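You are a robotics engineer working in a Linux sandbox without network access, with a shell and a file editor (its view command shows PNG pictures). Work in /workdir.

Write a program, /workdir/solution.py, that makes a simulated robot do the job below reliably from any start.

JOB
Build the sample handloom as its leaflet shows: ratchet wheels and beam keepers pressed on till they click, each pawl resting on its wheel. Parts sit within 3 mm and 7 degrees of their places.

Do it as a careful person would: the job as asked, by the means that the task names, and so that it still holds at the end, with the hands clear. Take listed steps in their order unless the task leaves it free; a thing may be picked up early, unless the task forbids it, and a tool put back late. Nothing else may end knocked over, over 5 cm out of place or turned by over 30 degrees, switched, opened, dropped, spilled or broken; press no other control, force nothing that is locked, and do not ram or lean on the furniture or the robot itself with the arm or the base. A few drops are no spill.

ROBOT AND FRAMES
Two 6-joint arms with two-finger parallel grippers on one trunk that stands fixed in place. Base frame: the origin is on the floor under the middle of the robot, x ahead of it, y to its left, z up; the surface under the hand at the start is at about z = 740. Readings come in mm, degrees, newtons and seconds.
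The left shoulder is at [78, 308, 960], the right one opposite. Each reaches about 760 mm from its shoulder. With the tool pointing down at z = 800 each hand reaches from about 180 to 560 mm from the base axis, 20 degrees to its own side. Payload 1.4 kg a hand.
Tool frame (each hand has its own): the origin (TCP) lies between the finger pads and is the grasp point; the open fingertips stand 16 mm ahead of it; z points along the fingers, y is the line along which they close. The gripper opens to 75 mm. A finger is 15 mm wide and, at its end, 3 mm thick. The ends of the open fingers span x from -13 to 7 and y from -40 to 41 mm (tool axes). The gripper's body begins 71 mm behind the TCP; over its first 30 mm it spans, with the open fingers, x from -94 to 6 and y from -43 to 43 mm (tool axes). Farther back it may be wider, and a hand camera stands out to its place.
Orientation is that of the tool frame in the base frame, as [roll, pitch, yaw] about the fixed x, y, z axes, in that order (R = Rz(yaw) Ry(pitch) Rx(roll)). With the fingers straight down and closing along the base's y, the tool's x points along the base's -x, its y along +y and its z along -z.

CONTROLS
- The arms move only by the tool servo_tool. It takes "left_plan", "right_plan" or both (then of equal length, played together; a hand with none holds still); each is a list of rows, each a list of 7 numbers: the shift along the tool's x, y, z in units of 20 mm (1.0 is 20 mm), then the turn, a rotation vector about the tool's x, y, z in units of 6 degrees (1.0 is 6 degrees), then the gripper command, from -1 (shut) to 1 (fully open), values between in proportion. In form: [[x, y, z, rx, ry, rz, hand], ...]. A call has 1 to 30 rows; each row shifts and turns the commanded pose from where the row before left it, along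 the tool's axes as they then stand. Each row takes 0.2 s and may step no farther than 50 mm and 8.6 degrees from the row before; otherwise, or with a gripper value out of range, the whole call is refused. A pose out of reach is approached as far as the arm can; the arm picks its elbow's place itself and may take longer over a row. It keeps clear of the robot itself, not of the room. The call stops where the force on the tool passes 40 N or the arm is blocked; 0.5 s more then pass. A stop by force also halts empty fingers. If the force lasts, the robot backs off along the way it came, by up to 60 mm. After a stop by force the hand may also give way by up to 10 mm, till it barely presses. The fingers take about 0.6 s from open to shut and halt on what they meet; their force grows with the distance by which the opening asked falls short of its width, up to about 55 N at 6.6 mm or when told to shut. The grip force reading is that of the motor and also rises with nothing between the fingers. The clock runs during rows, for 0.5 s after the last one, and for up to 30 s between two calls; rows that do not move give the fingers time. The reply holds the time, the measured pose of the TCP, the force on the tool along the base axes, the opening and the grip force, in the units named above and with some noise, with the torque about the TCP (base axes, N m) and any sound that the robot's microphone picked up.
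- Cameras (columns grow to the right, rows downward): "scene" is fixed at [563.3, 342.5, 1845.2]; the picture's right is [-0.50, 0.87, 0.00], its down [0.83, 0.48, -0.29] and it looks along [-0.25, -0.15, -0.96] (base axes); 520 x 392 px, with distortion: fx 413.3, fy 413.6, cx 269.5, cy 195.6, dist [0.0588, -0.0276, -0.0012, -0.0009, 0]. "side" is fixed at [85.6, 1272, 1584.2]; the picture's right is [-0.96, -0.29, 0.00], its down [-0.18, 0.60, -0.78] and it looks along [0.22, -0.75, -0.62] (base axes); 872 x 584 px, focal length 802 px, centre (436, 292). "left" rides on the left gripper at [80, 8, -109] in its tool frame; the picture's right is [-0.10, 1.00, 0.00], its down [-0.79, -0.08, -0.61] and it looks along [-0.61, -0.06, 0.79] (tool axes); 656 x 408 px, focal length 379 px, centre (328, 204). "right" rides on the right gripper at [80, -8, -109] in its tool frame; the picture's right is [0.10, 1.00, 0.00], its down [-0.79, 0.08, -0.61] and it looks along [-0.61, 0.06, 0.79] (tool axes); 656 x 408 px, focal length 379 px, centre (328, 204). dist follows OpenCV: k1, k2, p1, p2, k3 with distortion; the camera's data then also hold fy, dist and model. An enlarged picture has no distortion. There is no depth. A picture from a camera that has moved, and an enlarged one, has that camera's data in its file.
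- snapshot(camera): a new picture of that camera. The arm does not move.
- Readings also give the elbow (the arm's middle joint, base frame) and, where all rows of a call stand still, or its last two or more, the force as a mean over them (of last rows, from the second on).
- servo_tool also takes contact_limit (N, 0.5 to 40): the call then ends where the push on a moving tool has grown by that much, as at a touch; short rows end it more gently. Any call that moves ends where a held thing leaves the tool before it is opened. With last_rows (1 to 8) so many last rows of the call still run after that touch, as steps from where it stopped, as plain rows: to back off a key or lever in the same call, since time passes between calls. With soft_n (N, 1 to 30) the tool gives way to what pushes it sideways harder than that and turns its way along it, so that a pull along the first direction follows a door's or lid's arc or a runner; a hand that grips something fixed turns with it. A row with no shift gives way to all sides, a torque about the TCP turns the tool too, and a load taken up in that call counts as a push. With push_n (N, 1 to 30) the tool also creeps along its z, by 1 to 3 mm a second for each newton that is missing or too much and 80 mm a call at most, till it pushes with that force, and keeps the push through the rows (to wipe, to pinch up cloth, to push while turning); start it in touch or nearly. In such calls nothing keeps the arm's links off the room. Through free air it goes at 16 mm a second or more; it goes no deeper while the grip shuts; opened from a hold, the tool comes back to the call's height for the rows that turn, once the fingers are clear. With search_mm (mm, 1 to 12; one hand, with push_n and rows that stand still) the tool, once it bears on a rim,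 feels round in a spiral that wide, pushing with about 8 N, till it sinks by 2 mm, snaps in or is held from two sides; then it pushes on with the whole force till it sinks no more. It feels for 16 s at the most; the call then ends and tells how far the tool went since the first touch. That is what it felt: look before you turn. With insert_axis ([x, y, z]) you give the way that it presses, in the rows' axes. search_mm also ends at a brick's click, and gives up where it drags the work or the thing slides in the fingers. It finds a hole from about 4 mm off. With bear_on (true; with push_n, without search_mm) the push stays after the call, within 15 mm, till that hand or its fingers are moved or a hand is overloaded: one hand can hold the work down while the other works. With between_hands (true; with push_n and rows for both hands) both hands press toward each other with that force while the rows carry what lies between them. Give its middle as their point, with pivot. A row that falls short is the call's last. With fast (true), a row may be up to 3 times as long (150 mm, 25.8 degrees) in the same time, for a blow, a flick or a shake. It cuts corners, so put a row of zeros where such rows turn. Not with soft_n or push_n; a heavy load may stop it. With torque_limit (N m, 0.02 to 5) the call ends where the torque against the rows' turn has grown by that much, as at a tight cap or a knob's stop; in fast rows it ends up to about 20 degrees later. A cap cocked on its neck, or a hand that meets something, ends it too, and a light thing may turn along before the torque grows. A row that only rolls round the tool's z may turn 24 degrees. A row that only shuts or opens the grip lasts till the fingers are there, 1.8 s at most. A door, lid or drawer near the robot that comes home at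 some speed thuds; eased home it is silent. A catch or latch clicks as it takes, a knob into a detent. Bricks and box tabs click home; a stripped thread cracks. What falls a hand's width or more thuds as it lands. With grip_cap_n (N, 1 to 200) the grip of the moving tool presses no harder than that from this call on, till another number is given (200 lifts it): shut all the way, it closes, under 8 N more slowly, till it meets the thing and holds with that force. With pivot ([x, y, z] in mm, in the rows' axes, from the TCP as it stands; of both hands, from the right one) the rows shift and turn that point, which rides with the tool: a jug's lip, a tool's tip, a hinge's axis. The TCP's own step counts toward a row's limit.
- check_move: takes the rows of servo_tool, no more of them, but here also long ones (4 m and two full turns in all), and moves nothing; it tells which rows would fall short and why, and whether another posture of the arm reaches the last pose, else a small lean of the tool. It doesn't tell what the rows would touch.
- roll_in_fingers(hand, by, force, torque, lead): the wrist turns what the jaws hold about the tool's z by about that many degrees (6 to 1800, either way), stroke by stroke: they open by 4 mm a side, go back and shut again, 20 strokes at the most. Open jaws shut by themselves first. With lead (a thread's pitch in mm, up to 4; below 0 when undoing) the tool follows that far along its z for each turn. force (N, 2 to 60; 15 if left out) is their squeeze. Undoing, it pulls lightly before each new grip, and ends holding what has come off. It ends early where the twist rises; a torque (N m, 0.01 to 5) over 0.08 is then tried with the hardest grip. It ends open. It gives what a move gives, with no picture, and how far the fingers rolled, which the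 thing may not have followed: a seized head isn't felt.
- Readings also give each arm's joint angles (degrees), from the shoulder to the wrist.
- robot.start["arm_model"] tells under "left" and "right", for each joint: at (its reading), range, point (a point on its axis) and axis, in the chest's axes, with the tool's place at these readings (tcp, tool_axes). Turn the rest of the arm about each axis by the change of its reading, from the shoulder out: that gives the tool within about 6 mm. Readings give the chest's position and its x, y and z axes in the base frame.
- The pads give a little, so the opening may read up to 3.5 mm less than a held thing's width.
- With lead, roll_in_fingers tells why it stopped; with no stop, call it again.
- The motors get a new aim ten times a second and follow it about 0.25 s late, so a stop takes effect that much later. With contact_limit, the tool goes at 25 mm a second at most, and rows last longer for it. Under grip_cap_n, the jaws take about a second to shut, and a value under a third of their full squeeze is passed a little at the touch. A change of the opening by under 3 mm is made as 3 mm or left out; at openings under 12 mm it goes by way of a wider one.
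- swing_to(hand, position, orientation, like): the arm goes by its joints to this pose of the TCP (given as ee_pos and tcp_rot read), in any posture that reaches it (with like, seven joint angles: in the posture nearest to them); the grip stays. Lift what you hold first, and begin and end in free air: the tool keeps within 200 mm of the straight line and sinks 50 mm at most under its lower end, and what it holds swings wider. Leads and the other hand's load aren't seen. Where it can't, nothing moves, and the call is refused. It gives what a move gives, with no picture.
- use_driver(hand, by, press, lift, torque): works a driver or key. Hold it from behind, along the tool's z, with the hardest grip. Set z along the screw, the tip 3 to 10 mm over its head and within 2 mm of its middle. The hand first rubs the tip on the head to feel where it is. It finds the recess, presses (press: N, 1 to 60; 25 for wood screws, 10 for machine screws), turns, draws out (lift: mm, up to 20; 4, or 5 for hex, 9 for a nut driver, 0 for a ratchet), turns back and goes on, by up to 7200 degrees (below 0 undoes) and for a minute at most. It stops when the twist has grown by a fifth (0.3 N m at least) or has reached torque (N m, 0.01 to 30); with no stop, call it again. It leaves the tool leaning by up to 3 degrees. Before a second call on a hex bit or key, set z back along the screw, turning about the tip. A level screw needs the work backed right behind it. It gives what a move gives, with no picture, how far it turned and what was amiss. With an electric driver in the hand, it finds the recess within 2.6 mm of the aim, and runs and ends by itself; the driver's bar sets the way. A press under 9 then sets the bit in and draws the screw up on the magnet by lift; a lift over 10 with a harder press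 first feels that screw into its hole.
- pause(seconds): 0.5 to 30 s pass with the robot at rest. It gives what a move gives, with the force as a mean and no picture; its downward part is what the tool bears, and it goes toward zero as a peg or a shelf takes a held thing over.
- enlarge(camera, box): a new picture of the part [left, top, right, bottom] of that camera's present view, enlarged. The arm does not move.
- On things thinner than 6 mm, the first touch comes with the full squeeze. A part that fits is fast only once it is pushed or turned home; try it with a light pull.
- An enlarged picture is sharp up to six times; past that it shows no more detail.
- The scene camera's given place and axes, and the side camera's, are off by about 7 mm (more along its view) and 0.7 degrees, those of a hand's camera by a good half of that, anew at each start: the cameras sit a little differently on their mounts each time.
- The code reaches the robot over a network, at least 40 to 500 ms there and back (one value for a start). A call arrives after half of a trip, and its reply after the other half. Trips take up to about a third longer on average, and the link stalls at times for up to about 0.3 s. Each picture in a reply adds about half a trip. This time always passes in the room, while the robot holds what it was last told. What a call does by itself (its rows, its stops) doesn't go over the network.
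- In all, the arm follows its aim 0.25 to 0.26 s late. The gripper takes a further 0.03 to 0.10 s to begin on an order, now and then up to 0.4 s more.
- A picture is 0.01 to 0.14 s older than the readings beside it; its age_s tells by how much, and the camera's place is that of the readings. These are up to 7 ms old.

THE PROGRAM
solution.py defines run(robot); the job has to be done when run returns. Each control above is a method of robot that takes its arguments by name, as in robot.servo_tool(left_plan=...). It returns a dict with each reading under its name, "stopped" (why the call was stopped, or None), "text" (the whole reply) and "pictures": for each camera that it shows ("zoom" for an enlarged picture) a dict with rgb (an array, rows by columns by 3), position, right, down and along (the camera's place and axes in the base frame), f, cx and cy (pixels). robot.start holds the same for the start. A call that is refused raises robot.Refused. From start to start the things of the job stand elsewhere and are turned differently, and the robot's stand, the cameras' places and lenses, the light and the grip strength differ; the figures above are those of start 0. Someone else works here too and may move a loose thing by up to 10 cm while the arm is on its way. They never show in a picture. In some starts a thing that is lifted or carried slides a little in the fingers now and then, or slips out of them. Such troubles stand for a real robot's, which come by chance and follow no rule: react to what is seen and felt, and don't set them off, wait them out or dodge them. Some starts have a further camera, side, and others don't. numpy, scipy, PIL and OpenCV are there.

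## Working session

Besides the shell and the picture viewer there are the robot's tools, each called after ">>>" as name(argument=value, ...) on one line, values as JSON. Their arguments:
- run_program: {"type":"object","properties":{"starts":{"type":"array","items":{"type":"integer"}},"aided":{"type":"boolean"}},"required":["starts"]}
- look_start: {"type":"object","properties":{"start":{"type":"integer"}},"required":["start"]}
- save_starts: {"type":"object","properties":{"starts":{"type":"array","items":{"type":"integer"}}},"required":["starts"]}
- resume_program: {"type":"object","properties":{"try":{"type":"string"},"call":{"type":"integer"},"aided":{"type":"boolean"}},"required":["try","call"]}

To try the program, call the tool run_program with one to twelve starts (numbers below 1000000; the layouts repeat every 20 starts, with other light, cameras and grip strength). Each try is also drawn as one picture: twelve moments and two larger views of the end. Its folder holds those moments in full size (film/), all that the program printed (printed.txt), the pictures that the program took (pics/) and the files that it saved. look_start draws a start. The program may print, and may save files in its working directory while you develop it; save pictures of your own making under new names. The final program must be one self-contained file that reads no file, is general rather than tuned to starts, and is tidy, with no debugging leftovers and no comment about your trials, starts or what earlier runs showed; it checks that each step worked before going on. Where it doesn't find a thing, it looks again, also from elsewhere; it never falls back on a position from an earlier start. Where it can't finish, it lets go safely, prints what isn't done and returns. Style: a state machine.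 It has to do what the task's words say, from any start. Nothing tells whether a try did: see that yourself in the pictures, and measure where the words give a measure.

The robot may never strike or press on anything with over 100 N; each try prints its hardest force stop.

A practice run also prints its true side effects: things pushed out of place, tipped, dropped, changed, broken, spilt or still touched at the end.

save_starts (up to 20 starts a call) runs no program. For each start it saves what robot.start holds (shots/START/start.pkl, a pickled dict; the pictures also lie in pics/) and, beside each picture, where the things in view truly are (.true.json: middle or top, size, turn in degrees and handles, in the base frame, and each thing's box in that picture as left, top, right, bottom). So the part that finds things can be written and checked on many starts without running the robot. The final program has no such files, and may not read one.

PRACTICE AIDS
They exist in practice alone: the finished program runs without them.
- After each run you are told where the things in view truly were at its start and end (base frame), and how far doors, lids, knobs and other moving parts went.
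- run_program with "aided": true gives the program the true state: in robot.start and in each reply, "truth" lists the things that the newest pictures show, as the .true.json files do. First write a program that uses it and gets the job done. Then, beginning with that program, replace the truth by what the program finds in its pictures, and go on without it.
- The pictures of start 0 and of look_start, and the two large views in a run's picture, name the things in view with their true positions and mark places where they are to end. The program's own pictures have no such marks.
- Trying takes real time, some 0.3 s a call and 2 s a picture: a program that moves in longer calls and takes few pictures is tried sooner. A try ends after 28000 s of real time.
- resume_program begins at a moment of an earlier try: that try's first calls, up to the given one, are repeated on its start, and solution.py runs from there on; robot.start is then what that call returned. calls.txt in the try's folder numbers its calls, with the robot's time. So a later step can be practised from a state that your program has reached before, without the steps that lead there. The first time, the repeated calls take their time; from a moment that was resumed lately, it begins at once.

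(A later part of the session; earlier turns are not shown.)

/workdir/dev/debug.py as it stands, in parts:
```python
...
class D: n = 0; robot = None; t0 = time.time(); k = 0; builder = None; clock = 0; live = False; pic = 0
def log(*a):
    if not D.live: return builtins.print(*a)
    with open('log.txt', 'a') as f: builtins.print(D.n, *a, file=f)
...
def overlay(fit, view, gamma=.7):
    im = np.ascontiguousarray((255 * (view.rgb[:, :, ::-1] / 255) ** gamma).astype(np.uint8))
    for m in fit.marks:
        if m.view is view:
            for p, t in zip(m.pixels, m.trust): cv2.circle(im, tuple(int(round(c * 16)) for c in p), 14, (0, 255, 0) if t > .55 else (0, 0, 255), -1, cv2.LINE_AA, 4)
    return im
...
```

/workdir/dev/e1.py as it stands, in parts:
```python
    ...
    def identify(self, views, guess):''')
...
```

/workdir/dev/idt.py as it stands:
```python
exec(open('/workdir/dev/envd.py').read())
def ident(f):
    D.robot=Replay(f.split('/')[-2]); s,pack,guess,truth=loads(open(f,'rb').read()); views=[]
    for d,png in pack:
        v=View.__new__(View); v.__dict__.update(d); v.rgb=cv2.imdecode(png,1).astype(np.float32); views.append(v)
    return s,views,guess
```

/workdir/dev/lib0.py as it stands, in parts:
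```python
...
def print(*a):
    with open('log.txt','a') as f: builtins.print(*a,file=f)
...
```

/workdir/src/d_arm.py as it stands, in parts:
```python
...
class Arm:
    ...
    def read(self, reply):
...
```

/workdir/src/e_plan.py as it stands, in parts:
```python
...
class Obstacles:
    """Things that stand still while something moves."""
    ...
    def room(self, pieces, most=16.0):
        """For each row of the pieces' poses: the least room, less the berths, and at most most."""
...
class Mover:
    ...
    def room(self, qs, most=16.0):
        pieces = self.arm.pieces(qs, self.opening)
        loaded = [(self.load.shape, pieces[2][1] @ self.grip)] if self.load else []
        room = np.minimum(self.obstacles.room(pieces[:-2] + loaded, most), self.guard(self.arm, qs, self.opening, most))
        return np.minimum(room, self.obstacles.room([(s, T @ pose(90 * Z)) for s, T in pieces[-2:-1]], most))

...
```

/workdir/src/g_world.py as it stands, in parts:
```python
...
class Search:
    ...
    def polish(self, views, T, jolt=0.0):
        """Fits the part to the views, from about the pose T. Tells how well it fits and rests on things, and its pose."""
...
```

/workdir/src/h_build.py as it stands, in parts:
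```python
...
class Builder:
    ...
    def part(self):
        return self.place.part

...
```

```bash
cd /workdir; cat src/d_arm.py src/e_plan.py; cat dev/debug.py dev/envd.py; cat dev/sum.sh
```

```text
# ---------------------------------------------------------------- the arms

OPEN = 75.0
TIP = np.array([0, 0, 16.0])
WRIST = np.array([-44, 0, -166.3])
DOWN = np.diag([-1.0, 1, -1])
UPPER_ARM, FOREARM, WRIST_DROP = np.array([0, 0, 264.0]), np.array([-60, 0, 245.0]), np.array([0, 0, 74.0])
STIFFNESS = np.array([80, 80, 80, 12, 10, 10]) * 1000.0
LOWEST, HIGHEST = np.array([-120, -85, 22, -87, -85, -116]), np.array([120, 115, 170, 87, 85, 116])


def finger_shape(s):
    """In the tool's axes, with the pad on the plane y = 0."""
    def cut(back, thick):
        return [(x, s * y, 15.8 - back) for x in (6.1, -5.5 - 0.84 * back) for y in (0.04 * back - 0.4, thick)]
    cuts = [cut(0, 2.3), cut(28, 7.0), cut(52, 17.1), cut(72, 25.6)]
    lines = [(cuts[0][0], cuts[0][1]), (cuts[0][1], cuts[1][1]), (cuts[1][1], cuts[2][1]), (cut(8, 0)[2], cuts[2][2])]
    solids = [Solid(a + b, GREY, seen=False) for a, b in ((cuts[0], cuts[1]), (cuts[1], cuts[3]))]
    return Shape(solids + [box((-94, 6), (0, s * 26), (-71, -54), GREY, seen=False)],
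                 lines=lines, spacing=1.5, fringe=1.0)


def robot_shape(solids, berth=8.0):
    return Shape(solids, fringe=4.0, berth=berth, spacing=6)


FINGERS = mirrored(finger_shape)
PALM = robot_shape([box((-94, 6), (-43, 43), (-86, -60), ANY)], berth=3.0)
HAND = robot_shape([rod((-44, 0, 0), Z, (-200, -86), 30, ANY), box((-100, -70), (-22, 22), (-125, -86), ANY),
                    box((-14, 75), (-12, 12), (-131, -116), ANY), box((70, 106), (-22, 22), (-140, -103), ANY)], berth=6.0)
LINKS = [robot_shape([rod(ORIGIN, Z, (0, 295), 36, ANY)]),
         robot_shape([rod((-45, 0, 0), Z, (-30, 275), 44, ANY)]),
         robot_shape([box((-35, 35), (-40, 40), (-45, 32), ANY), rod((0, 0, -74), X, (20, 100), 34, ANY)])]
TRUNK = Shape([box((-70, 160), (-440, 440), (810, 860), ANY)], spacing=8, berth=5.0)
SHOULDERS = robot_shape([rod((-15, 0, 0), Z, (860, 1500), 30, ANY)]
                        + mirrored(lambda s: rod((65, s * 300, 0), Z, (860, 1000), 55, ANY)))


def frames(q):
    """For rows of joint angles: the poses of upper arm, forearm, wrist and tool, from the arm's foot."""
    T = np.tile(np.eye(4), (4, len(q), 1, 1))
    swing = turns(Z, q[:, 0])
    R = [swing @ turns(Y, pitch) for pitch in (q[:, 1], q[:, 1:3].sum(1), q[:, 1:4].sum(1) - 180)]
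    T[:, :, :3, :3] = R + [R[2] @ turns(X, q[:, 4]) @ turns(Z, q[:, 5]) @ DOWN]
    T[0, :, :3, 3] = swing @ (20 * X)
    for k, reach in enumerate((R[0] @ UPPER_ARM, R[1] @ FOREARM, -R[2] @ WRIST_DROP - T[3, :, :3, :3] @ WRIST)):
        T[k + 1, :, :3, 3] = T[k, :, :3, 3] + reach
    return T


def angles(T, spare=0.0):
    """Joint angles for a stack of tool poses given from the arm's foot; nan where over spare mm out of reach."""
    wrist = T[:, :3, 3] + T[:, :3, :3] @ WRIST
    swing = np.degrees(np.arctan2(wrist[:, 1], wrist[:, 0]))
    R = turns(Z, -swing) @ T[:, :3, :3] @ DOWN
    pitch, roll, spin = np.arctan2(R[:, 0, 2], R[:, 2, 2]), np.arcsin(-R[:, 1, 2].clip(-1, 1)), np.arctan2(*R[:, 1, :2].T)
    out = np.hypot(wrist[:, 0], wrist[:, 1]) - 20 + WRIST_DROP[2] * np.sin(pitch)
    up = wrist[:, 2] + WRIST_DROP[2] * np.cos(pitch)
    a, b, span = UPPER_ARM[2], np.linalg.norm(FOREARM), np.hypot(out, up)
    cosine = np.clip((span ** 2 - a * a - b * b) / (2 * a * b), -1, 0.992 if spare else 1)
    bend = np.where(span < a + b + spare, np.arccos(cosine), np.nan)
    shoulder = np.arctan2(out, up) - np.arctan2(b * np.sin(bend), a + b * np.cos(bend))
    elbow = bend + math.atan2(-FOREARM[0], FOREARM[2])
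    return np.column_stack([swing, np.degrees([shoulder, elbow, pitch + math.pi - shoulder - elbow, roll, spin]).T])


def strain(q):
    """Grows as joints near their stops; inf beyond them."""
    room = np.nan_to_num(np.minimum(q - LOWEST, HIGHEST - q), nan=-1)
    return np.where(room.min(-1) > 0, (np.maximum(1 - room / 22, 0) ** 2).sum(-1) * 4, np.inf)


def hand_pieces(tools, opening):
    """The two fingers, the palm and the rest of a hand, each with its poses for a stack of tool poses."""
    half = tools[:, :3, 1] * np.reshape(opening, (-1, 1)) / 2
    return [(FINGERS[0], shifted(tools, -half)), (FINGERS[1], shifted(tools, half)), (PALM, tools), (HAND, tools)]


def camera_pose(picture):
    u, _, vt = np.linalg.svd(np.array([picture['right'], picture['down'], picture['along']]).T)
    return pose(picture['position'], u @ vt)


class Arm:
    """One arm. All poses are true ones: the readings are put right by what its camera has seen."""

    # Sigmas of the joints' offsets in degrees, and of the foot's shift in mm and its lean in degrees.
    DOUBT = np.array([1.5, 1.5, 1.5, 3, 3, 3, 10, 10, 6, 0.4, 0.4])

    def __init__(self, robot, name):
        self.robot, self.name, self.side = robot, name, 1 if name == 'left' else -1
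        self.nominal, self.parked = pose((60, self.side * 300, 960)), np.array([self.side * 95.0, -15, 105, 60, 0, 0])
        self.forget()
        self.load, self.grip, self.flush, self.width = None, None, None, 0.0
        self.asked, self.squeeze = OPEN, 200
        self.clicked = self.watching = False
        self.read(robot.start)
        self.aim = self.q
        self.mount = self.nominal_mount = inv(self.tool) @ camera_pose(robot.start['pictures'][name])

    def forget(self):
        self.errors, self.spread = np.zeros(11), np.diag(self.DOUBT ** 2)
        self.sightings, self.local = [], np.eye(4)

    def read(self, reply):
        self.reply = reply
        R = Rotation.from_euler('xyz', reply[self.name + '_tcp_rot'], degrees=True).as_matrix()
        self.q = angles((inv(self.nominal) @ pose(reply[self.name + '_ee_pos'], R))[None], np.inf)[0]
        self.opening = reply[self.name + '_opening']
        self.force = np.array(reply[self.name + '_contact_force'])
        heard = str(reply.get('heard'))
        self.clicked = (self.clicked or 'snap' in heard or 'click' in heard) and 'pop' not in heard
        self.carry()

    def carry(self):
        if self.load:
            self.load.T = self.tool @ self.grip

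    def foot(self, errors):
        return self.nominal @ pose(errors[6:9], rot(np.radians([errors[9], errors[10], 0])))

    def links(self, q):
        return self.local @ self.foot(self.errors) @ frames(np.atleast_2d(q) + self.errors[:6])

    def joints(self, T, spare=0.0):
        """The readings at which the tool stands at a pose, or at each of a stack of poses."""
        q = angles((inv(self.local @ self.foot(self.errors)) @ T).reshape(-1, 4, 4), spare) - self.errors[:6]
        return q.reshape(T.shape[:-2] + (6,))

    @property
    def tool(self):
        return self.links(self.q)[3, 0]

    @property
    def aimed(self):
        return self.links(self.aim)[3, 0]

    @property
    def raised(self):
        """The readings with the hand drawn up from where it is."""
        return np.r_[self.q[0], self.parked[1:5], self.q[5]]

    def pieces(self, q, opening):
        """The arm's shapes, each with its poses for the rows of q: the hand's first, the upper arm last."""
        links = self.links(q)
        return hand_pieces(links[3], opening) + list(zip(LINKS, links))[::-1]

    def body(self, q=None, opening=None):
        pieces = self.pieces(self.q if q is None else q, self.opening if opening is None else opening)
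        return [Thing(self.name + ' arm', shape, T[0]) for shape, T in pieces]

    def camera(self, q, errors):
        return self.foot(errors) @ frames(q[None] + errors[:6])[3, 0] @ self.mount

    def camera_doubt(self):
        """A root of the covariance of where the camera is, as a twist about the TCP."""
        here, pivot = inv(self.camera(self.q, self.errors)), self.tool[:3, 3]
        J = np.array([untwist(self.camera(self.q, self.errors + 0.1 * e) @ here, pivot) * 10 for e in np.eye(11)]).T
        return np.linalg.cholesky(J @ self.spread @ J.T + np.diag(np.r_[[1.5] * 3, [0.005] * 3] ** 2))

    @property
    def unfamiliar(self):
        """Whether the arm stands free in a posture unlike those that its errors were found in."""
        return all(np.abs(q - self.q).max() > 22 for q, *_ in self.sightings) and apart(self.tool, self.aimed)[0] < 4

    def learn(self, seen, covariance):
        """Takes in one more true pose of the camera, and solves for the arm's errors anew."""
        noise = covariance + np.diag(np.r_[[0.8] * 3, [0.003] * 3] ** 2)
        self.sightings.append((self.q, seen, self.tool[:3, 3], np.linalg.inv(np.linalg.cholesky(noise))))

        def misses(errors):
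            return np.concatenate([weight @ untwist(T @ inv(self.camera(q, errors)), pivot)
                                   for q, T, pivot, weight in self.sightings] + [errors / self.DOUBT])
        best = least_squares(misses, self.errors, loss='soft_l1', f_scale=2.0, max_nfev=20)
        self.errors, self.spread = best.x, np.linalg.inv(best.jac.T @ best.jac)

    def play(self, qs, pressing=False):
        """Runs through rows of joint angles. An arm that presses on something may well be blocked by it."""
        poses = frames(np.vstack([self.aim, qs]))[3]
        steps = np.linalg.inv(poses[:-1]) @ poses[1:]
        rows = np.column_stack([steps[:, :3, 3] / 20, np.degrees(rotvec(steps)) / 6,
                                np.full(len(steps), 2 * self.asked / OPEN - 1)])
        for first in range(0, len(rows), 30):
            plan = {self.name + '_plan': rows[first:first + 30].tolist()}
            self.read(self.robot.servo_tool(**plan, grip_cap_n=self.squeeze))
            if self.reply['stopped']:
                self.aim = self.q
                if pressing and 'blocked' in self.reply['stopped']:
                    return
                raise Setback(f'the {self.name} arm was stopped: {self.reply["stopped"]}')
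        self.aim = qs[-1]

    def towards(self, T):
        """The readings for a pose or a stack of poses, or for as near to them as the stretched arm gets."""
        q = self.joints(T, 15.0)
        if not np.isfinite(q).all():
            raise Setback('the way is out of reach')
        return q

    def slide(self, goal, step=12.0):
        """Moves the aim straight to goal; against something that holds it, the tool stays behind and presses."""
        self.play(self.towards(line(self.aimed, goal, step)))

    def settle(self, goal, within=1.0, tries=4):
        """In free air: goes straight to goal, and trims away what the joints' friction leaves."""
        self.slide(goal)
        for _ in range(tries):
            distance, turned = apart(self.tool, goal)
            if distance < within and turned < 0.5 * within:
                break
            self.aim = self.towards(between(goal, self.tool, 0.7))
            self.slide(goal)

    def levers(self, point, q):
        """How a point that rides with the tool moves, in mm for a radian of each joint."""
        tools = self.links(np.vstack([q, q + np.eye(6)]))[3]
        return np.degrees(apply(tools[1:], apply(inv(tools[0]), [point]))[:, 0] - point)

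    def compliance(self, point):
        """How far such a point gives way, in mm for each newton."""
        levers = self.levers(point, self.q)
        return levers.T / STIFFNESS @ levers

    def strained(self, tool, pushes):
        """The aim with which the soft joints, held at the pose tool, push with some forces, each at its point."""
        q = self.towards(tool)
        return q + sum(np.degrees(self.levers(point, q) @ force / STIFFNESS) for point, force in pushes)

    def bear(self, tool, pushes):
        goal = np.clip(self.strained(tool, pushes), LOWEST, HIGHEST)
        distance, turned = apart(self.aimed, self.links(goal)[3, 0])
        rows = max(distance / 4, turned / 2, np.abs(goal - self.aim).max() / 2.5)
        self.play(np.linspace(self.aim, goal, 2 + int(rows))[1:], pressing=True)

    def jaws(self, opening, squeeze=200):
        self.asked, self.squeeze = float(np.clip(opening, 0, OPEN)), squeeze
        self.play(np.tile(self.aim, (3 if squeeze == 200 else 6, 1)))

    def relax(self):
        """Takes the aim back to where the tool is, and forgets a load that is no longer between the fingers."""
        self.bear(self.tool, [])
        self.jaws(self.asked, self.squeeze)
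        if self.opening < self.width - 4:
            self.load = None

    def seize(self, goal, opening, width):
        """Brings the fingers to a pose and shuts them. Tells whether they met something of that width."""
        self.jaws(opening)
        self.settle(goal @ pose(-18 * Z), 1.5)
        self.settle(goal)
        self.jaws(0)
        return -5 < self.opening - width < 2.5

    def take(self, part, grip):
        self.load, self.grip, self.flush, self.width, part.holder = part, grip, grip, self.opening, None

    @property
    def burden(self):
        """The newtons that draw the tool down from its aim."""
        return (self.aimed[2, 3] - self.tool[2, 3]) / self.compliance(self.tool[:3, 3])[2, 2]

    def set_down(self, most):
        """Lowers the load by up to so many mm, till it rests on something. In the first 12, the joints' friction turns round."""
        self.slide(shifted(self.aimed, -12 * Z), step=4.0)
        lag = self.tool[2, 3] - self.aimed[2, 3]
        for _ in np.arange(12, most, 4.0):
            self.slide(shifted(self.aimed, -4 * Z))
            if self.tool[2, 3] - self.aimed[2, 3] > lag + 5.5:
                break
        self.slide(shifted(self.tool, -2 * Z), step=5.0)

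    def let_go(self, opening):
        """Opens the fingers and draws them back."""
        self.load = None
        self.jaws(opening)
        self.slide(self.aimed @ pose(-45 * Z), step=8.0)
# ---------------------------------------------------------------- planning

class Setback(Exception):
    """A step did not work out; the text says how."""


def sunk(shape, points):
    """For each set of points in a shape's frame: how far the nearest lies outside it, if that is near."""
    outside = np.maximum(shape.low - points, points - shape.high).max(-1)
    least = np.maximum(outside.min(1), Obstacles.NEAR)
    i, j = np.nonzero(outside < Obstacles.NEAR)
    if len(i):
        np.minimum.at(least, i, shape.depth(points[i, j]))
    return least


def gaps(shape, other, poses):
    """The room between two shapes, for each pose of the first in the frame of the other."""
    return np.minimum(sunk(other, apply(poses, shape.probes)), sunk(shape, apply(np.linalg.inv(poses), other.probes)))


class Obstacles:
    """Things that stand still while something moves."""

    NEAR = 32.0

    def __init__(self, things):
        self.shapes = [t.shape for t in things]
        self.into = np.array([inv(t.T) for t in things])
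        self.middles = np.array([apply(t.T, t.shape.middle) for t in things])
        self.lows, self.highs, self.reaches, self.berths = (
            np.array([getattr(s, a) for s in self.shapes]) for a in ('low', 'high', 'reach', 'berth'))

    def room(self, pieces, most=16.0):
        """For each row of the pieces' poses: the least room, less the berths, and at most most."""
< truncated lines 312-362 >
...  return all((self.room(qs[part], margin + 0.5) > needed[part]).all()
                       for part in (slice(len(qs) // 2, None, 5), slice(None)))

        if free(start, goal):
            return [start, goal]
        rng, trees = np.random.default_rng(1), ([[start]], [[goal]])
        for turn_number in range(250):
            grown, other = trees[turn_number % 2], trees[1 - turn_number % 2]
            branch = grown[rng.integers(len(grown)) if turn_number > 12 else 0]
            q = branch[-1] + rng.uniform(0, 0.5) * (other[0][0] - branch[-1]) + rng.normal(size=6) * min(2 + turn_number / 3, 20)
            q = q + rng.uniform(0, 1) * np.array([0, -26, -6, 14, 0, 0])
            if turn_number < 4:
                q = self.arm.joints(shifted(self.arm.links(branch[-1])[3, 0], (120, 60)[turn_number // 2] * Z))
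            q = np.clip(np.where(np.isfinite(q), q, branch[-1]), LOWEST, HIGHEST)
            if self.room([q])[0] > 0.7 * margin and free(branch[-1], q):
                grown.append(branch + [q])
                nearest = min(other, key=lambda b: np.abs(b[-1] - q).sum())
                if free(q, nearest[-1]):
                    corners = grown[-1] + nearest[::-1]
                    return self.straightened(corners if corners[0] is start else corners[::-1], free)
        return None

    @staticmethod
    def straightened(corners, free):
        kept, at = corners[:1], 0
        while at < len(corners) - 1:
            at = next(k for k in range(len(corners) - 1, at, -1) if k == at + 1 or free(corners[at], corners[k]))
            kept.append(corners[at])
        return kept

    def rows(self, start, goal):
        corners = self.route(start, goal, 11.0) or self.route(start, goal, 5.0)
        if not corners:
            raise Setback('there is no free way for the arm')
        pace = (30, 6) if self.load else (42, 7.5)
        return np.vstack([self.steps(a, b, *pace) for a, b in zip(corners, corners[1:])])

# ================================================================ DEV ONLY
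import pickle, io, os, time, builtins, traceback, base64, zlib
np.set_printoptions(precision=1, suppress=True, linewidth=200)
_SH = dict(SHAPES); _SH.update(F0=FINGERS[0], F1=FINGERS[1], PALM=PALM, HAND=HAND, L0=LINKS[0], L1=LINKS[1], L2=LINKS[2], TRUNK=TRUNK, SHO=SHOULDERS)
_ID = {id(v): k for k, v in _SH.items()}
class D: n = 0; robot = None; t0 = time.time(); k = 0; builder = None; clock = 0; live = False; pic = 0
def log(*a):
    if not D.live: return builtins.print(*a)
    with open('log.txt', 'a') as f: builtins.print(D.n, *a, file=f)
class _P(pickle.Pickler):
    def persistent_id(s, o):
        if id(o) in _ID: return 'S' + _ID[id(o)]
        if isinstance(o, Spy): return 'robot'
        if isinstance(o, type) and globals().get(o.__name__) is o: return 'C' + o.__name__
class _U(pickle.Unpickler):
    def persistent_load(s, k): return D.robot if k == 'robot' else _SH[k[1:]] if k[0] == 'S' else globals()[k[1:]]
View.screens = []
def dumps(o):
    b = io.BytesIO(); _P(b, 2).dump(o); return zlib.compress(b.getvalue())
def loads(b): return _U(io.BytesIO(zlib.decompress(b))).load()
def _slim(r): return {k: v for k, v in r.items() if k not in ('pictures', 'arm_model', 'truth')}
class Spy:
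    def __init__(s, r): s.r = r; s.start = r.start; s.Refused = r.Refused; s.truth = r.start.get('truth')
    def __getattr__(s, name):
        f = getattr(s.r, name)
        def call(**kw):
            D.n += 1
            r = f(**kw)
            if r.get('truth'): s.truth = r['truth']
            if r.get('pictures'): D.pic = D.n; open('piclist.txt', 'a').write('%d\n' % D.n)
            D.clock = r.get('clock', D.clock)
            t = r.get('text', '')
            if r.get('stopped'): log('   STOPPED', r['stopped'])
            odd = [l for l in t.split('\n') if not l.startswith(('left_', 'right_', 'chest', 'left j', 'right j', 'clock'))]
            odd = [l for l in odd if not l.startswith(('stops so far', 'stopped in'))]
            if odd and name == 'servo_tool': log('   TEXT', odd, {k: v for k, v in r.items() if not k.startswith(('left', 'right', 'chest', 'clock', 'text', 'pictures', 'truth'))})
            with open('calls.pk', 'ab') as o: pickle.dump((D.n, name, kw, _slim(r)), o)
            return r
        return call
_read = Arm.read
def _read2(s, r): _read(s, _slim(r))
Arm.read = _read2
def overlay(fit, view, gamma=.7):
    im = np.ascontiguousarray((255 * (view.rgb[:, :, ::-1] / 255) ** gamma).astype(np.uint8))
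    for m in fit.marks:
        if m.view is view:
            for p, t in zip(m.pixels, m.trust): cv2.circle(im, tuple(int(round(c * 16)) for c in p), 14, (0, 255, 0) if t > .55 else (0, 0, 255), -1, cv2.LINE_AA, 4)
    return im
_fit = Fit.__init__
def _fit2(s, views, things, scene, freedoms, *a, **k):
    before = {t: t.T for t in list(things) + list(views)}; t0 = time.time()
    _fit(s, views, things, scene, freedoms, *a, **k)
    D.fit = s
    if getattr(D, 'quiet', False): return
    def mv(t):
        p = apply(before[t], t.shape.middle) if isinstance(t, Thing) else before[t][:3, 3]
        d = untwist(t.T @ inv(before[t]), p); return '%s %.1f' % (d[:3], np.degrees(np.linalg.norm(d[3:])))
    D.k += 1; own = [f.members[0] for f in freedoms if len(f.members) == 1 and f.basis.shape[1] == 6]
    log('   fit', D.k, 'W' if len(a) > 1 and a[:2] == (64, 160) else '', 'sc %.0f' % s.score, 'cam', mv(views[0]), '|', ' | '.join('%s %.2f/%d %s' % (t.name, s.support[t], s.count[t], mv(t) if i < 2 or t in own else '') for i, t in enumerate([t for t in things if s.count[t] or t in own])), '%.1fs' % (time.time() - t0))
    if D.live:
        for i, v in enumerate(views[::-1][:3 if len(views) < 4 and D.n > 33 else 1]): cv2.imwrite('f%04d_%d.jpg' % (D.k, D.pic - i), overlay(s, v), [1, 80])
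    D.fit = s
Fit.__init__ = _fit2
_play = Arm.play
def _play2(s, qs, **k):
    ok = _play(s, qs, **k)
    if D.live:
        with open('joints.pk', 'ab') as o: pickle.dump((D.n, s.name, np.array(qs), s.q, s.force, k), o)
    return ok
Arm.play = _play2
_look = World.look
def _look2(s, *a, **k):
    if D.live: open('look%04d.pk' % (D.n + 1), 'wb').write(dumps((s, a, k)))
    return _look(s, *a, **k)
World.look = _look2
def _wrap(name):
    f = getattr(Builder, name)
    def state(s, *a, **k):
        if D.live:
            open('state%04d_%s.pk' % (D.n, name), 'wb').write(dumps((s, name, D.n, D.k)))
            log('==', name, getattr(getattr(s, 'place', None), 'kind', ''), 'clock %.0f real %.0f' % (D.clock, time.time() - D.t0))
            if STOP and STOP(s, name): raise KeyboardInterrupt
        try: return f(s, *a, **k)
        except Setback as e: log('   SETBACK', e); raise
        except (ValueError, D.robot.Refused if hasattr(D.robot, 'Refused') else ValueError) as e: log('   SETBACK ERROR', traceback.format_exc()); raise
        finally:
            if name == 'check' and s.part in s.world.built:
                w = s.world; log('   placed', *('%.1f' % v for v in apart(s.part.T, w.base.T @ w.built[s.part])))
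                log('   play', ' '.join('%s%s' % (t.name[:4], (inv(w.base.T) @ t.T)[:3, 3] - T[:3, 3]) for t, T in w.built.items() if D.fit.count.get(t, 0) > 30))
    state.__name__ = name
    setattr(Builder, name, state)
import re as _re, inspect as _in
for _n in STATES: _wrap(_n)
def run(robot):
    D.robot = Spy(robot); D.live = True; D.t0 = time.time()
    try:
        if RESUME:
            b, name, D.n, D.k = loads(base64.b64decode(RESUME))
            D.robot.start = dict(robot.start, pictures={c: dict(p, rgb=np.zeros(p['rgb'], np.uint8)) for c, p in CAMS.items()})
            for old, new in zip(sum(b.steps, []), sum(leaflet_steps(), [])): old.fitting, old.T, old.home, old.settling = new.fitting, new.T, new.home, new.settling
            for p in b.places:
                if p.done and p.kind == 'pawl': b.world.built[p.part] = min(p.home @ kind_of('pawl').alike, key=lambda T: apart(T, b.world.built[p.part])[1])
            for a in b.world.arms: a.__dict__.setdefault('squeeze', 200); a.__dict__.setdefault('width', a.opening)
            b.world.__dict__.setdefault('anchors', {t: t.T for t in b.world.holders})
            for p in b.places: p.__dict__.setdefault('fast', p.done); p.__dict__.setdefault('pressed', False)
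            for k, v in dict(setbacks=0, misses=[], rested=None, inspections=0, hauls=0).items(): b.__dict__.setdefault(k, v)
            if 'holding' not in b.__dict__:
                b.holding = next((l for l in [*b.legs, b.giving] if l and l.arm.load), None)
                if name not in ('insert', 'release'): b.insertion = None
            if getattr(b, 'insertion', None) and b.place: b.insertion.fitting = b.place.fitting
        else:
            b, name = Builder(D.robot), 'rise'
        D.builder = b
        if EXPERIMENT: EXPERIMENT(b, name)
        else: b.run(getattr(b, name))
    except KeyboardInterrupt: log('stopped on purpose')
    except Exception: log(traceback.format_exc()); builtins.print(traceback.format_exc()[-100:])
    log('END clock %.0f real %.0f' % (D.clock, time.time() - D.t0))
def true_of(name,near):
    ts=[t for t in (D.robot.truth or []) if name in t['name']]
    return min(ts,key=lambda t:np.linalg.norm(np.array(t['centre'])-near)) if ts else None
def show(I,tag='',truth=False):
    a=I.arm; R=inv(I.frame)@a.tool@a.grip@inv(I.seated)@I.frame; t=''
    if truth:
        a.robot.snapshot(camera=a.name); t=true_of(a.load.name.split()[-1],a.load.T[:3,3]); t=t and (t['centre'],t['foot_top_z'],t['yaw'],t['tilt'])
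    log(tag,'at',I.where(),'tilt',np.degrees(rotvec(R)),'F',a.force@I.frame[:3,:3],t)
def extra(a): return [l for l in a.reply['text'].split('\n') if not l.startswith(('left_','right_','chest','left j','right j'))]

def _trace(name, cls=Insertion):
    f = getattr(cls, name)
    def g(s, *a, **k):
        r = f(s, *a, **k)
        if name == 'lead': show(s, '      L')
        elif name == 'bear': show(s, '      B%.0f%s' % (a[0], np.array(a[1]) if len(a) > 1 else ''))
        elif name == 'measure': show(s, '    measure shift %s' % s.shift)
        elif name == 'hover': show(s, '    hover %s' % s.signs)
        elif name == 'attempt': log('    ATTEMPT', s.part.name, r)
        return r
    setattr(cls, name, g)
for _n in ('lead', 'bear', 'hover', 'measure', 'attempt'): _trace(_n)
_trace('attempt', Threading)
_cb = Press.bear
def _cb2(s, f):
    _cb(s, f); a = s.arm
    log('      C%d' % f, 'tip', s.where() - s.foothold, 'open', a.opening, 'F', a.force @ s.world.base.T[:3, :3], 'off %.0f %.1f' % apart(a.tool, a.aimed), a.clicked)
Press.bear = _cb2

def _tr(cls, name, fmt):
    f = getattr(cls, name)
    def g(s, *a, **k):
        r = f(s, *a, **k)
        if name == 'guesses': r = list(r)
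        log('   ' + name.upper(), fmt(s, r, *a)); return r
    setattr(cls, name, g)
_tr(Search, 'guesses', lambda s, r, v, c: (c, ['%.2f %s' % (x, T[:3, 3]) for x, T in sorted(r, key=lambda g: -g[0])[:1]]))
_tr(Search, 'examine', lambda s, r, g: ('%.2f' % r[0], 'from', g[:3, 3], 'to', r[1][:3, 3], 'up', r[1][2, :3].round(2).tolist()))
_tr(Builder, 'effort', lambda s, r, T: '%s %.0f %.1f' % (T[:2, 3], heading(T), r))
_tr(Planner, 'plan', lambda s, r, *a: '%s %.1f %s' % (s.part.name, r[0], [(l.arm.name, l.ending) for l in r[1]]))

_ident = Search.identify
def _ident2(s, views, guess):
    live, D.live, quiet = D.live, False, getattr(D, 'quiet', False)
    if live:
        pack = [(dict(v.__dict__, rgb=None), cv2.imencode('.png', v.rgb.round().astype(np.uint8))[1]) for v in views]
        open('ident%04d.pk' % D.n, 'wb').write(dumps((s, pack, guess, D.robot.truth)))
    D.quiet = True; t0 = time.time()
    try:
        r = _ident(s, views, guess); keep = s.part.T; s.polish(views, r[1]); s.part.T = keep
    finally: D.live, D.quiet = live, quiet
    if live:
        log('   ident %.0fs' % (time.time() - t0), [(int((m.trust > .55).sum()), len(m.trust)) for m in D.fit.marks])
        cv2.imwrite('z_id%04d.jpg' % D.n, np.hstack([cv2.resize(overlay(D.fit, v), (int(300 * v.size[0] / v.size[1]), 300)) for v in views]), [1, 80])
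    return r
Search.identify = _ident2
exec(open('/workdir/dev/env.py').read())
STATES=[];STOP=None
exec(compile(open('/workdir/dev/debug.py').read(),'debug','exec'))
def undist(p):
    Km=np.array([[p['f'],0,p['cx']-.5],[0,p.get('fy',p['f']),p['cy']-.5],[0,0,1]])
    q=dict(p); q['rgb']=cv2.undistort(p['rgb'],Km,np.array(p.get('dist',[0]*5)),None,K(p)); return q
def rundir(r): return glob.glob('/workdir/runs/%s*'%r)[0]
class Replay:
    "hands back the recorded pictures from call n on"
    def __init__(s,run,n=0):
        s.d=rundir(run); s.n=n; s.start={'pictures':{c:loadpic(None,sorted(glob.glob('/workdir/runs/*_start%s/pics/000_%s.png'%(s.d.split('start')[-1],c)))[0]) for c in('scene','left','right')}}
    def _next(s):
        ns=[int(x) for x in open(s.d+'/piclist.txt')]; fs=sorted([f for f in glob.glob(s.d+'/pics/*.png') if not os.path.basename(f).startswith('000_')],key=lambda f:int(os.path.basename(f).split('_')[0]))
        i=[k for k,n in enumerate(ns) if n>s.n][0]; s.n=ns[i]; f=fs[i-len(ns)]
        return {'pictures':{f.split('_')[-1][:-4]:loadpic(None,f)}}
    def snapshot(s,**k): return s._next()
    def enlarge(s,**k): return s._next()
def upgrade(b):
    b.world.__dict__.setdefault('anchors', {t: t.T for t in b.world.holders})
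    for p in b.places: p.__dict__.setdefault('fast', p.done); p.__dict__.setdefault('pressed', False)
    return b
def state(run,n):
    D.robot=Replay(run,n); f=sorted(glob.glob(rundir(run)+'/state%04d_*.pk'%n),key=os.path.getmtime)[0]; return upgrade(loads(open(f,'rb').read())[0])
def relook(run,n):
    D.robot=Replay(run,n-1); return loads(open(rundir(run)+'/look%04d.pk'%n,'rb').read())
def calls(run):
    out=[];f=open(rundir(run)+'/calls.pk','rb')
    try:
        while 1: out.append(pickle.load(f))
    except EOFError: return out
def stream(run,name):
    out=[];f=open(rundir(run)+'/'+name,'rb')
    try:
        while 1: out.append(pickle.load(f))
    except EOFError: return out
def ld(run,n,name): D.robot=Replay(run,n); return upgrade(loads(open(glob.glob(rundir(run)+'/state%04d_%s.pk'%(n,name))[0],'rb').read())[0])
def why(arm,things,tool,opening,away):
    for tag,T in (('at',tool),('back',tool@pose(-45*Z)),('away',shifted(tool,away))):
        q=arm.joints(T); s=''
        if np.isfinite(q).all():
            rs=sorted((Mover(arm,[t],opening).obstacles.room(arm.pieces([q],opening)[:-1])[0],t.name) for t in things)[:2]
            s='%s guard %.1f'%([(round(float(r),1),n) for r,n in rs],Mover.guard(arm,[q],opening)[0])
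        print('  ',tag,q,'%.1f'%strain(q),s)
#!/bin/bash
for d in /workdir/runs/$1_start*; do echo "-- ${d##*start}: $(grep -E 'ATTEMPT|placed|SETB|STOPP|Error' $d/log.txt | sed -E 's/ +/ /g; s/ATTEMPT //; s/(\.[0-9])[0-9]+/\1/g; s/ True/+/; s/ False/-/; s/^[0-9]+ placed/=/; s/ (side|beam)//' | cut -c1-90 | tr '\n' ';' | sed 's/;=/=/g' | cut -c1-${2:-700})"; done
```

```bash
cd /workdir; ls runs/052_start111/ident*.pk runs/052_start105/ident*.pk runs/052_start114/ident*.pk runs/052_start100/ident*.pk runs/052_start110/ident*.pk runs/052_start116/ident*.pk runs/052_start103/ident*.pk runs/052_start101/ident*.pk runs/052_start102/ident*.pk runs/052_start107/ident*.pk runs/052_start108/ident*.pk | tr '\n' ' '; df -h /workdir | tail -1
```

```text
runs/052_start100/ident0093.pk runs/052_start100/ident0109.pk runs/052_start100/ident0125.pk runs/052_start101/ident0531.pk runs/052_start101/ident0611.pk runs/052_start101/ident1055.pk runs/052_start101/ident1063.pk runs/052_start101/ident1433.pk runs/052_start102/ident0746.pk runs/052_start102/ident1023.pk runs/052_start102/ident1031.pk runs/052_start102/ident1073.pk runs/052_start102/ident1081.pk runs/052_start102/ident1437.pk runs/052_start102/ident1537.pk runs/052_start103/ident0376.pk runs/052_start103/ident0491.pk runs/052_start103/ident0507.pk runs/052_start103/ident0523.pk runs/052_start103/ident0539.pk runs/052_start103/ident0555.pk runs/052_start103/ident0563.pk runs/052_start103/ident0571.pk runs/052_start105/ident0185.pk runs/052_start105/ident0272.pk runs/052_start105/ident0288.pk runs/052_start105/ident0304.pk runs/052_start105/ident0320.pk runs/052_start105/ident0328.pk runs/052_start105/ident0336.pk runs/052_start107/ident0819.pk runs/052_start107/ident0827.pk runs/052_start107/ident0969.pk runs/052_start108/ident0347.pk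 runs/052_start108/ident0355.pk runs/052_start108/ident0363.pk runs/052_start108/ident0515.pk runs/052_start108/ident0781.pk runs/052_start108/ident0955.pk runs/052_start108/ident0963.pk runs/052_start108/ident1105.pk runs/052_start108/ident1237.pk runs/052_start108/ident1245.pk runs/052_start108/ident1435.pk runs/052_start110/ident0067.pk runs/052_start110/ident0075.pk runs/052_start110/ident0091.pk runs/052_start110/ident0107.pk runs/052_start110/ident0115.pk runs/052_start110/ident0123.pk runs/052_start110/ident0139.pk runs/052_start110/ident0147.pk runs/052_start110/ident0155.pk runs/052_start110/ident0179.pk runs/052_start110/ident0187.pk runs/052_start110/ident0195.pk runs/052_start110/ident0203.pk runs/052_start110/ident0238.pk runs/052_start110/ident0246.pk runs/052_start110/ident0254.pk runs/052_start110/ident0262.pk runs/052_start110/ident0278.pk runs/052_start110/ident0286.pk runs/052_start110/ident0294.pk runs/052_start110/ident0318.pk runs/052_start110/ident0326.pk runs/052_start110/ident0334.pk runs/052_start110/ident0342.pk runs/052_start110/ident0377.pk runs/052_start110/ident0385.pk runs/052_start110/ident0393.pk runs/052_start110/ident0401.pk runs/052_start111/ident0275.pk runs/052_start111/ident0283.pk runs/052_start111/ident0509.pk runs/052_start111/ident0517.pk runs/052_start111/ident0893.pk runs/052_start111/ident1404.pk runs/052_start111/ident1412.pk runs/052_start111/ident1545.pk runs/052_start111/ident1553.pk runs/052_start111/ident1561.pk runs/052_start111/ident1587.pk runs/052_start114/ident0232.pk runs/052_start114/ident0385.pk runs/052_start114/ident0419.pk runs/052_start114/ident0427.pk runs/052_start114/ident0435.pk runs/052_start114/ident0462.pk runs/052_start114/ident0470.pk runs/052_start114/ident0478.pk runs/052_start114/ident0486.pk runs/052_start114/ident0523.pk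 runs/052_start114/ident0532.pk runs/052_start114/ident0540.pk runs/052_start114/ident0548.pk runs/052_start114/ident0564.pk runs/052_start114/ident0572.pk runs/052_start114/ident0580.pk runs/052_start114/ident0607.pk runs/052_start114/ident0615.pk runs/052_start114/ident0623.pk runs/052_start114/ident0631.pk runs/052_start114/ident0668.pk runs/052_start114/ident0676.pk runs/052_start114/ident0684.pk runs/052_start114/ident0692.pk runs/052_start114/ident0709.pk runs/052_start114/ident0717.pk runs/052_start114/ident0725.pk runs/052_start114/ident0752.pk runs/052_start114/ident0760.pk runs/052_start114/ident0768.pk runs/052_start114/ident0776.pk runs/052_start114/ident0813.pk runs/052_start114/ident0821.pk runs/052_start114/ident0829.pk runs/052_start114/ident0837.pk runs/052_start114/ident0853.pk runs/052_start114/ident0861.pk runs/052_start114/ident0869.pk runs/052_start116/ident0129.pk runs/052_start116/ident0137.pk runs/052_start116/ident0234.pk runs/052_start116/ident0250.pk runs/052_start116/ident0266.pk runs/052_start116/ident0274.pk runs/052_start116/ident0282.pk runs/052_start116/ident0298.pk runs/052_start116/ident0306.pk runs/052_start116/ident0314.pk runs/052_start116/ident0339.pk runs/052_start116/ident0347.pk runs/052_start116/ident0355.pk runs/052_start116/ident0363.pk runs/052_start116/ident0400.pk runs/052_start116/ident0408.pk runs/052_start116/ident0416.pk runs/052_start116/ident0424.pk runs/052_start116/ident0440.pk runs/052_start116/ident0448.pk runs/052_start116/ident0456.pk /dev/vda        252G   13G   69G  16% /
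```

```bash
cd /workdir; cat dev/env.py | head -20; cat > dev/t.py <<'E'
exec(open('/workdir/dev/idt.py').read())
import sys
D.quiet=True
for r,n in [(111,517),(105,272),(114,419),(114,232),(105,185),(111,275),(100,93),(110,75),(116,234),(103,491),(103,376),(101,531),(108,347),(111,893)]:
    s,views,guess=ident('runs/052_start%d/ident%04d.pk'%(r,n)); t0=time.time()
    old=[l for l in open('runs/052_start%d/log.txt'%r) if l.startswith('%d '%n) and 'EXAMINE' in l]
    sc,T=s.identify(views,guess)
    print(r,n,s.part.name,'%.2f'%sc,T[:3,3],T[2,:3].round(2).tolist(),'%.0fs'%(time.time()-t0),'| old',old[0].split('EXAMINE')[1].strip() if old else '',flush=True)
E
timeout 560 python3 dev/t.py
```

```text
import re,json,glob,pickle,sys,time,os
os.environ.setdefault('OPENBLAS_NUM_THREADS','1')
exec(open('/workdir/dev/meas.py').read())
for _f in sorted(glob.glob('/workdir/src/[b-y]_*.py')): exec(compile(open(_f).read(),_f,'exec'))
_s=open('/workdir/dev/pm.py').read(); exec(_s[_s.index('def draw'):_s.index('def layout')])
def kit(base,lt,rt):
    W=[Thing('base',SHAPES['base'],flat(base[0],base[1],762,base[2]))]
    for n,p in(('frame tray',lt),('fittings tray',rt)):
        T=flat(p[0],p[1],740,p[2]); W.append(Thing(n,SHAPES[n],T)); W+=[Thing(k,SHAPES[k],T@P) for k,P in PACKING[n]]
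    return W
def truth(s):
    seen={}
    for f in glob.glob(f'/workdir/shots/{s%20}/pics/*.true.json'):
        for t in json.load(open(f))['things']: seen[(t['name'],tuple(t['centre']))]=t
    return list(seen.values())
def true_kit(s):
    T=truth(s); g=lambda n:[t for t in T if t['name']==n][0]; f=lambda n,o=0:g(n)['centre'][:2]+[g(n)['yaw']+o]
    return kit(f('loom base'),f('plain loom side'),f('sample shuttle',90))
def read_pose(r,h): return pose(r[h+'_ee_pos'],Rotation.from_euler('xyz',r[h+'_tcp_rot'],degrees=True).as_matrix())
class FakeRobot:
111 517 post 0.87 [352.8 598.6 755.3] [0.08, 0.95, 0.3] 11s | old ('0.85', 'from', array([351.9, 590.2, 769.8]), 'to', array([353. , 598.8, 755. ]), 'up', [-0.08, -0.95, 0.3])
105 272 post 0.85 [316.9 523.6 776.4] [-0.0, 0.97, 0.26] 9s | old ('0.89', 'from', array([318.5, 533.5, 749.1]), 'to', array([393.6, 596. , 804.3]), 'up', [-0.0, -0.96, -0.26])
114 419 post 0.36 [278.2 446.8 771.2] [-0.24, 0.92, 0.29] 7s | old ('0.57', 'from', array([295.2, 457.1, 748.3]), 'to', array([383.2, 499. , 806.9]), 'up', [-0.24, -0.92, -0.3])
114 232 pinned side 0.82 [412.2 672.6 749. ] [-0.0, 0.13, 0.99] 12s | old ('0.83', 'from', array([412., 670., 749.]), 'to', array([412.2, 672.7, 749. ]), 'up', [-0.0, 0.13, 0.99])
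105 185 pinned side 0.85 [429.4 705.  749. ] [0.0, 0.01, 1.0] 15s | old ('0.86', 'from', array([433.8, 704.3, 748.7]), 'to', array([429.4, 705. , 749. ]), 'up', [-0.0, 0.01, 1.0])
111 275 post 0.26 [447.7 257.4 878. ] [0.0, -0.0, -1.0] 10s | old ('0.45', 'from', array([467. , 265.9, 788.7]), 'to', array([447.3, 257.7, 762.8]), 'up', [-0.01, -0.01, 1.0])
100 93 plain side 0.89 [443.  182.2 772.7] [0.01, -0.97, -0.26] 10s | old ('0.89', 'from', array([462.1, 204.7, 756.4]), 'to', array([443.1, 182.1, 772.4]), 'up', [0.01, -0.97, -0.26])
110 75 plain side 0.81 [398.1 691.  779.3] [-0.01, -0.95, -0.32] 11s | old ('0.81', 'from', array([400.1, 693.2, 746. ]), 'to', array([398. , 690.9, 779.5]), 'up', [-0.01, -0.95, -0.32])
116 234 pinned side 0.87 [480.  365.1 744.1] [0.0, 0.88, 0.47] 11s | old ('0.87', 'from', array([479.8, 368. , 746.4]), 'to', array([480.2, 365.1, 743.9]), 'up', [0.0, 0.88, 0.47])
103 491 rail 0.95 [319.7 583.8 767.2] [0.0, 1.0, 0.1] 10s | old ('0.95', 'from', array([322.6, 587.6, 750.5]), 'to', array([319.7, 583.8, 767.2]), 'up', [0.0, 1.0, 0.1])
103 376 rail 0.92 [320.9 615.8 768.3] [-0.0, 1.0, -0.01] 9s | old ('0.93', 'from', array([323.7, 619.4, 749.1]), 'to', array([321. , 616.1, 767.5]), 'up', [-0.01, 1.0, -0.0])
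101 531 cloth beam 0.82 [359.4 -69.  771.1] [-0.01, 0.07, 1.0] 14s | old ('0.81', 'from', array([361.5, -67.8, 771.9]), 'to', array([359.3, -68.9, 771.2]), 'up', [-0.01, -0.48, 0.88])
108 347 rail 0.48 [254.7 183.2 826.1] [0.01, -0.37, 0.93] 12s | old ('0.42', 'from', array([250.7, 184. , 849.3]), 'to', array([254.8, 184.3, 827.9]), 'up', [-0.0, -0.51, 0.86])
111 893 cloth beam 0.81 [476.5  -4.  771.5] [-0.0, 0.17, 0.99] 15s | old ('0.81', 'from', array([478.4,  -4.7, 771.6]), 'to', array([476.4,  -3.9, 771.6]), 'up', [-0.0, 0.16, 0.99])
```

```bash
cd /workdir; cat > dev/t.py <<'E'
exec(open('/workdir/dev/idt.py').read())
import sys
D.quiet=True
rows=[]
for r,n in [(111,517),(105,272),(114,419)]:
    s,views,guess=ident('runs/052_start%d/ident%04d.pk'%(r,n)); t0=time.time()
    sc,T=s.identify(views,guess); s.polish(views,T)
    print(r,sc,[(int((m.trust > .55).sum()), len(m.trust)) for m in D.fit.marks], Obstacles(s.known).room([(s.shape,T[None])],30.)[0])
    row=np.hstack([cv2.resize(overlay(D.fit, v), (int(380 * v.size[0] / v.size[1]), 380)) for v in views]); rows.append(row)
w=max(r.shape[1] for r in rows)
cv2.imwrite('v/a.png',np.vstack([np.pad(r,((0,0),(0,w-r.shape[1]),(0,0))) for r in rows]))
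E
timeout 560 python3 dev/t.py; grep -n "post" src/b_models.py
```

```text
111 0.86713052325642 [(132, 137), (129, 141), (130, 140)] -0.6830860086271482
105 0.8506651857336789 [(120, 140), (125, 138), (136, 138)] -0.9877717146453904
114 0.3577128745344699 [(103, 140), (109, 140), (112, 138)] -5.419279992159929
111:    'post': Shape([box((-12, 12), (-10, 10), (0, 40), WOOD), box((-12, 12), (-10, 2), (40, 110), WOOD)]
136:                   ('post', flat(-122, -210, 9, 90)), ('post', flat(122, -210, 9, 90))],
```

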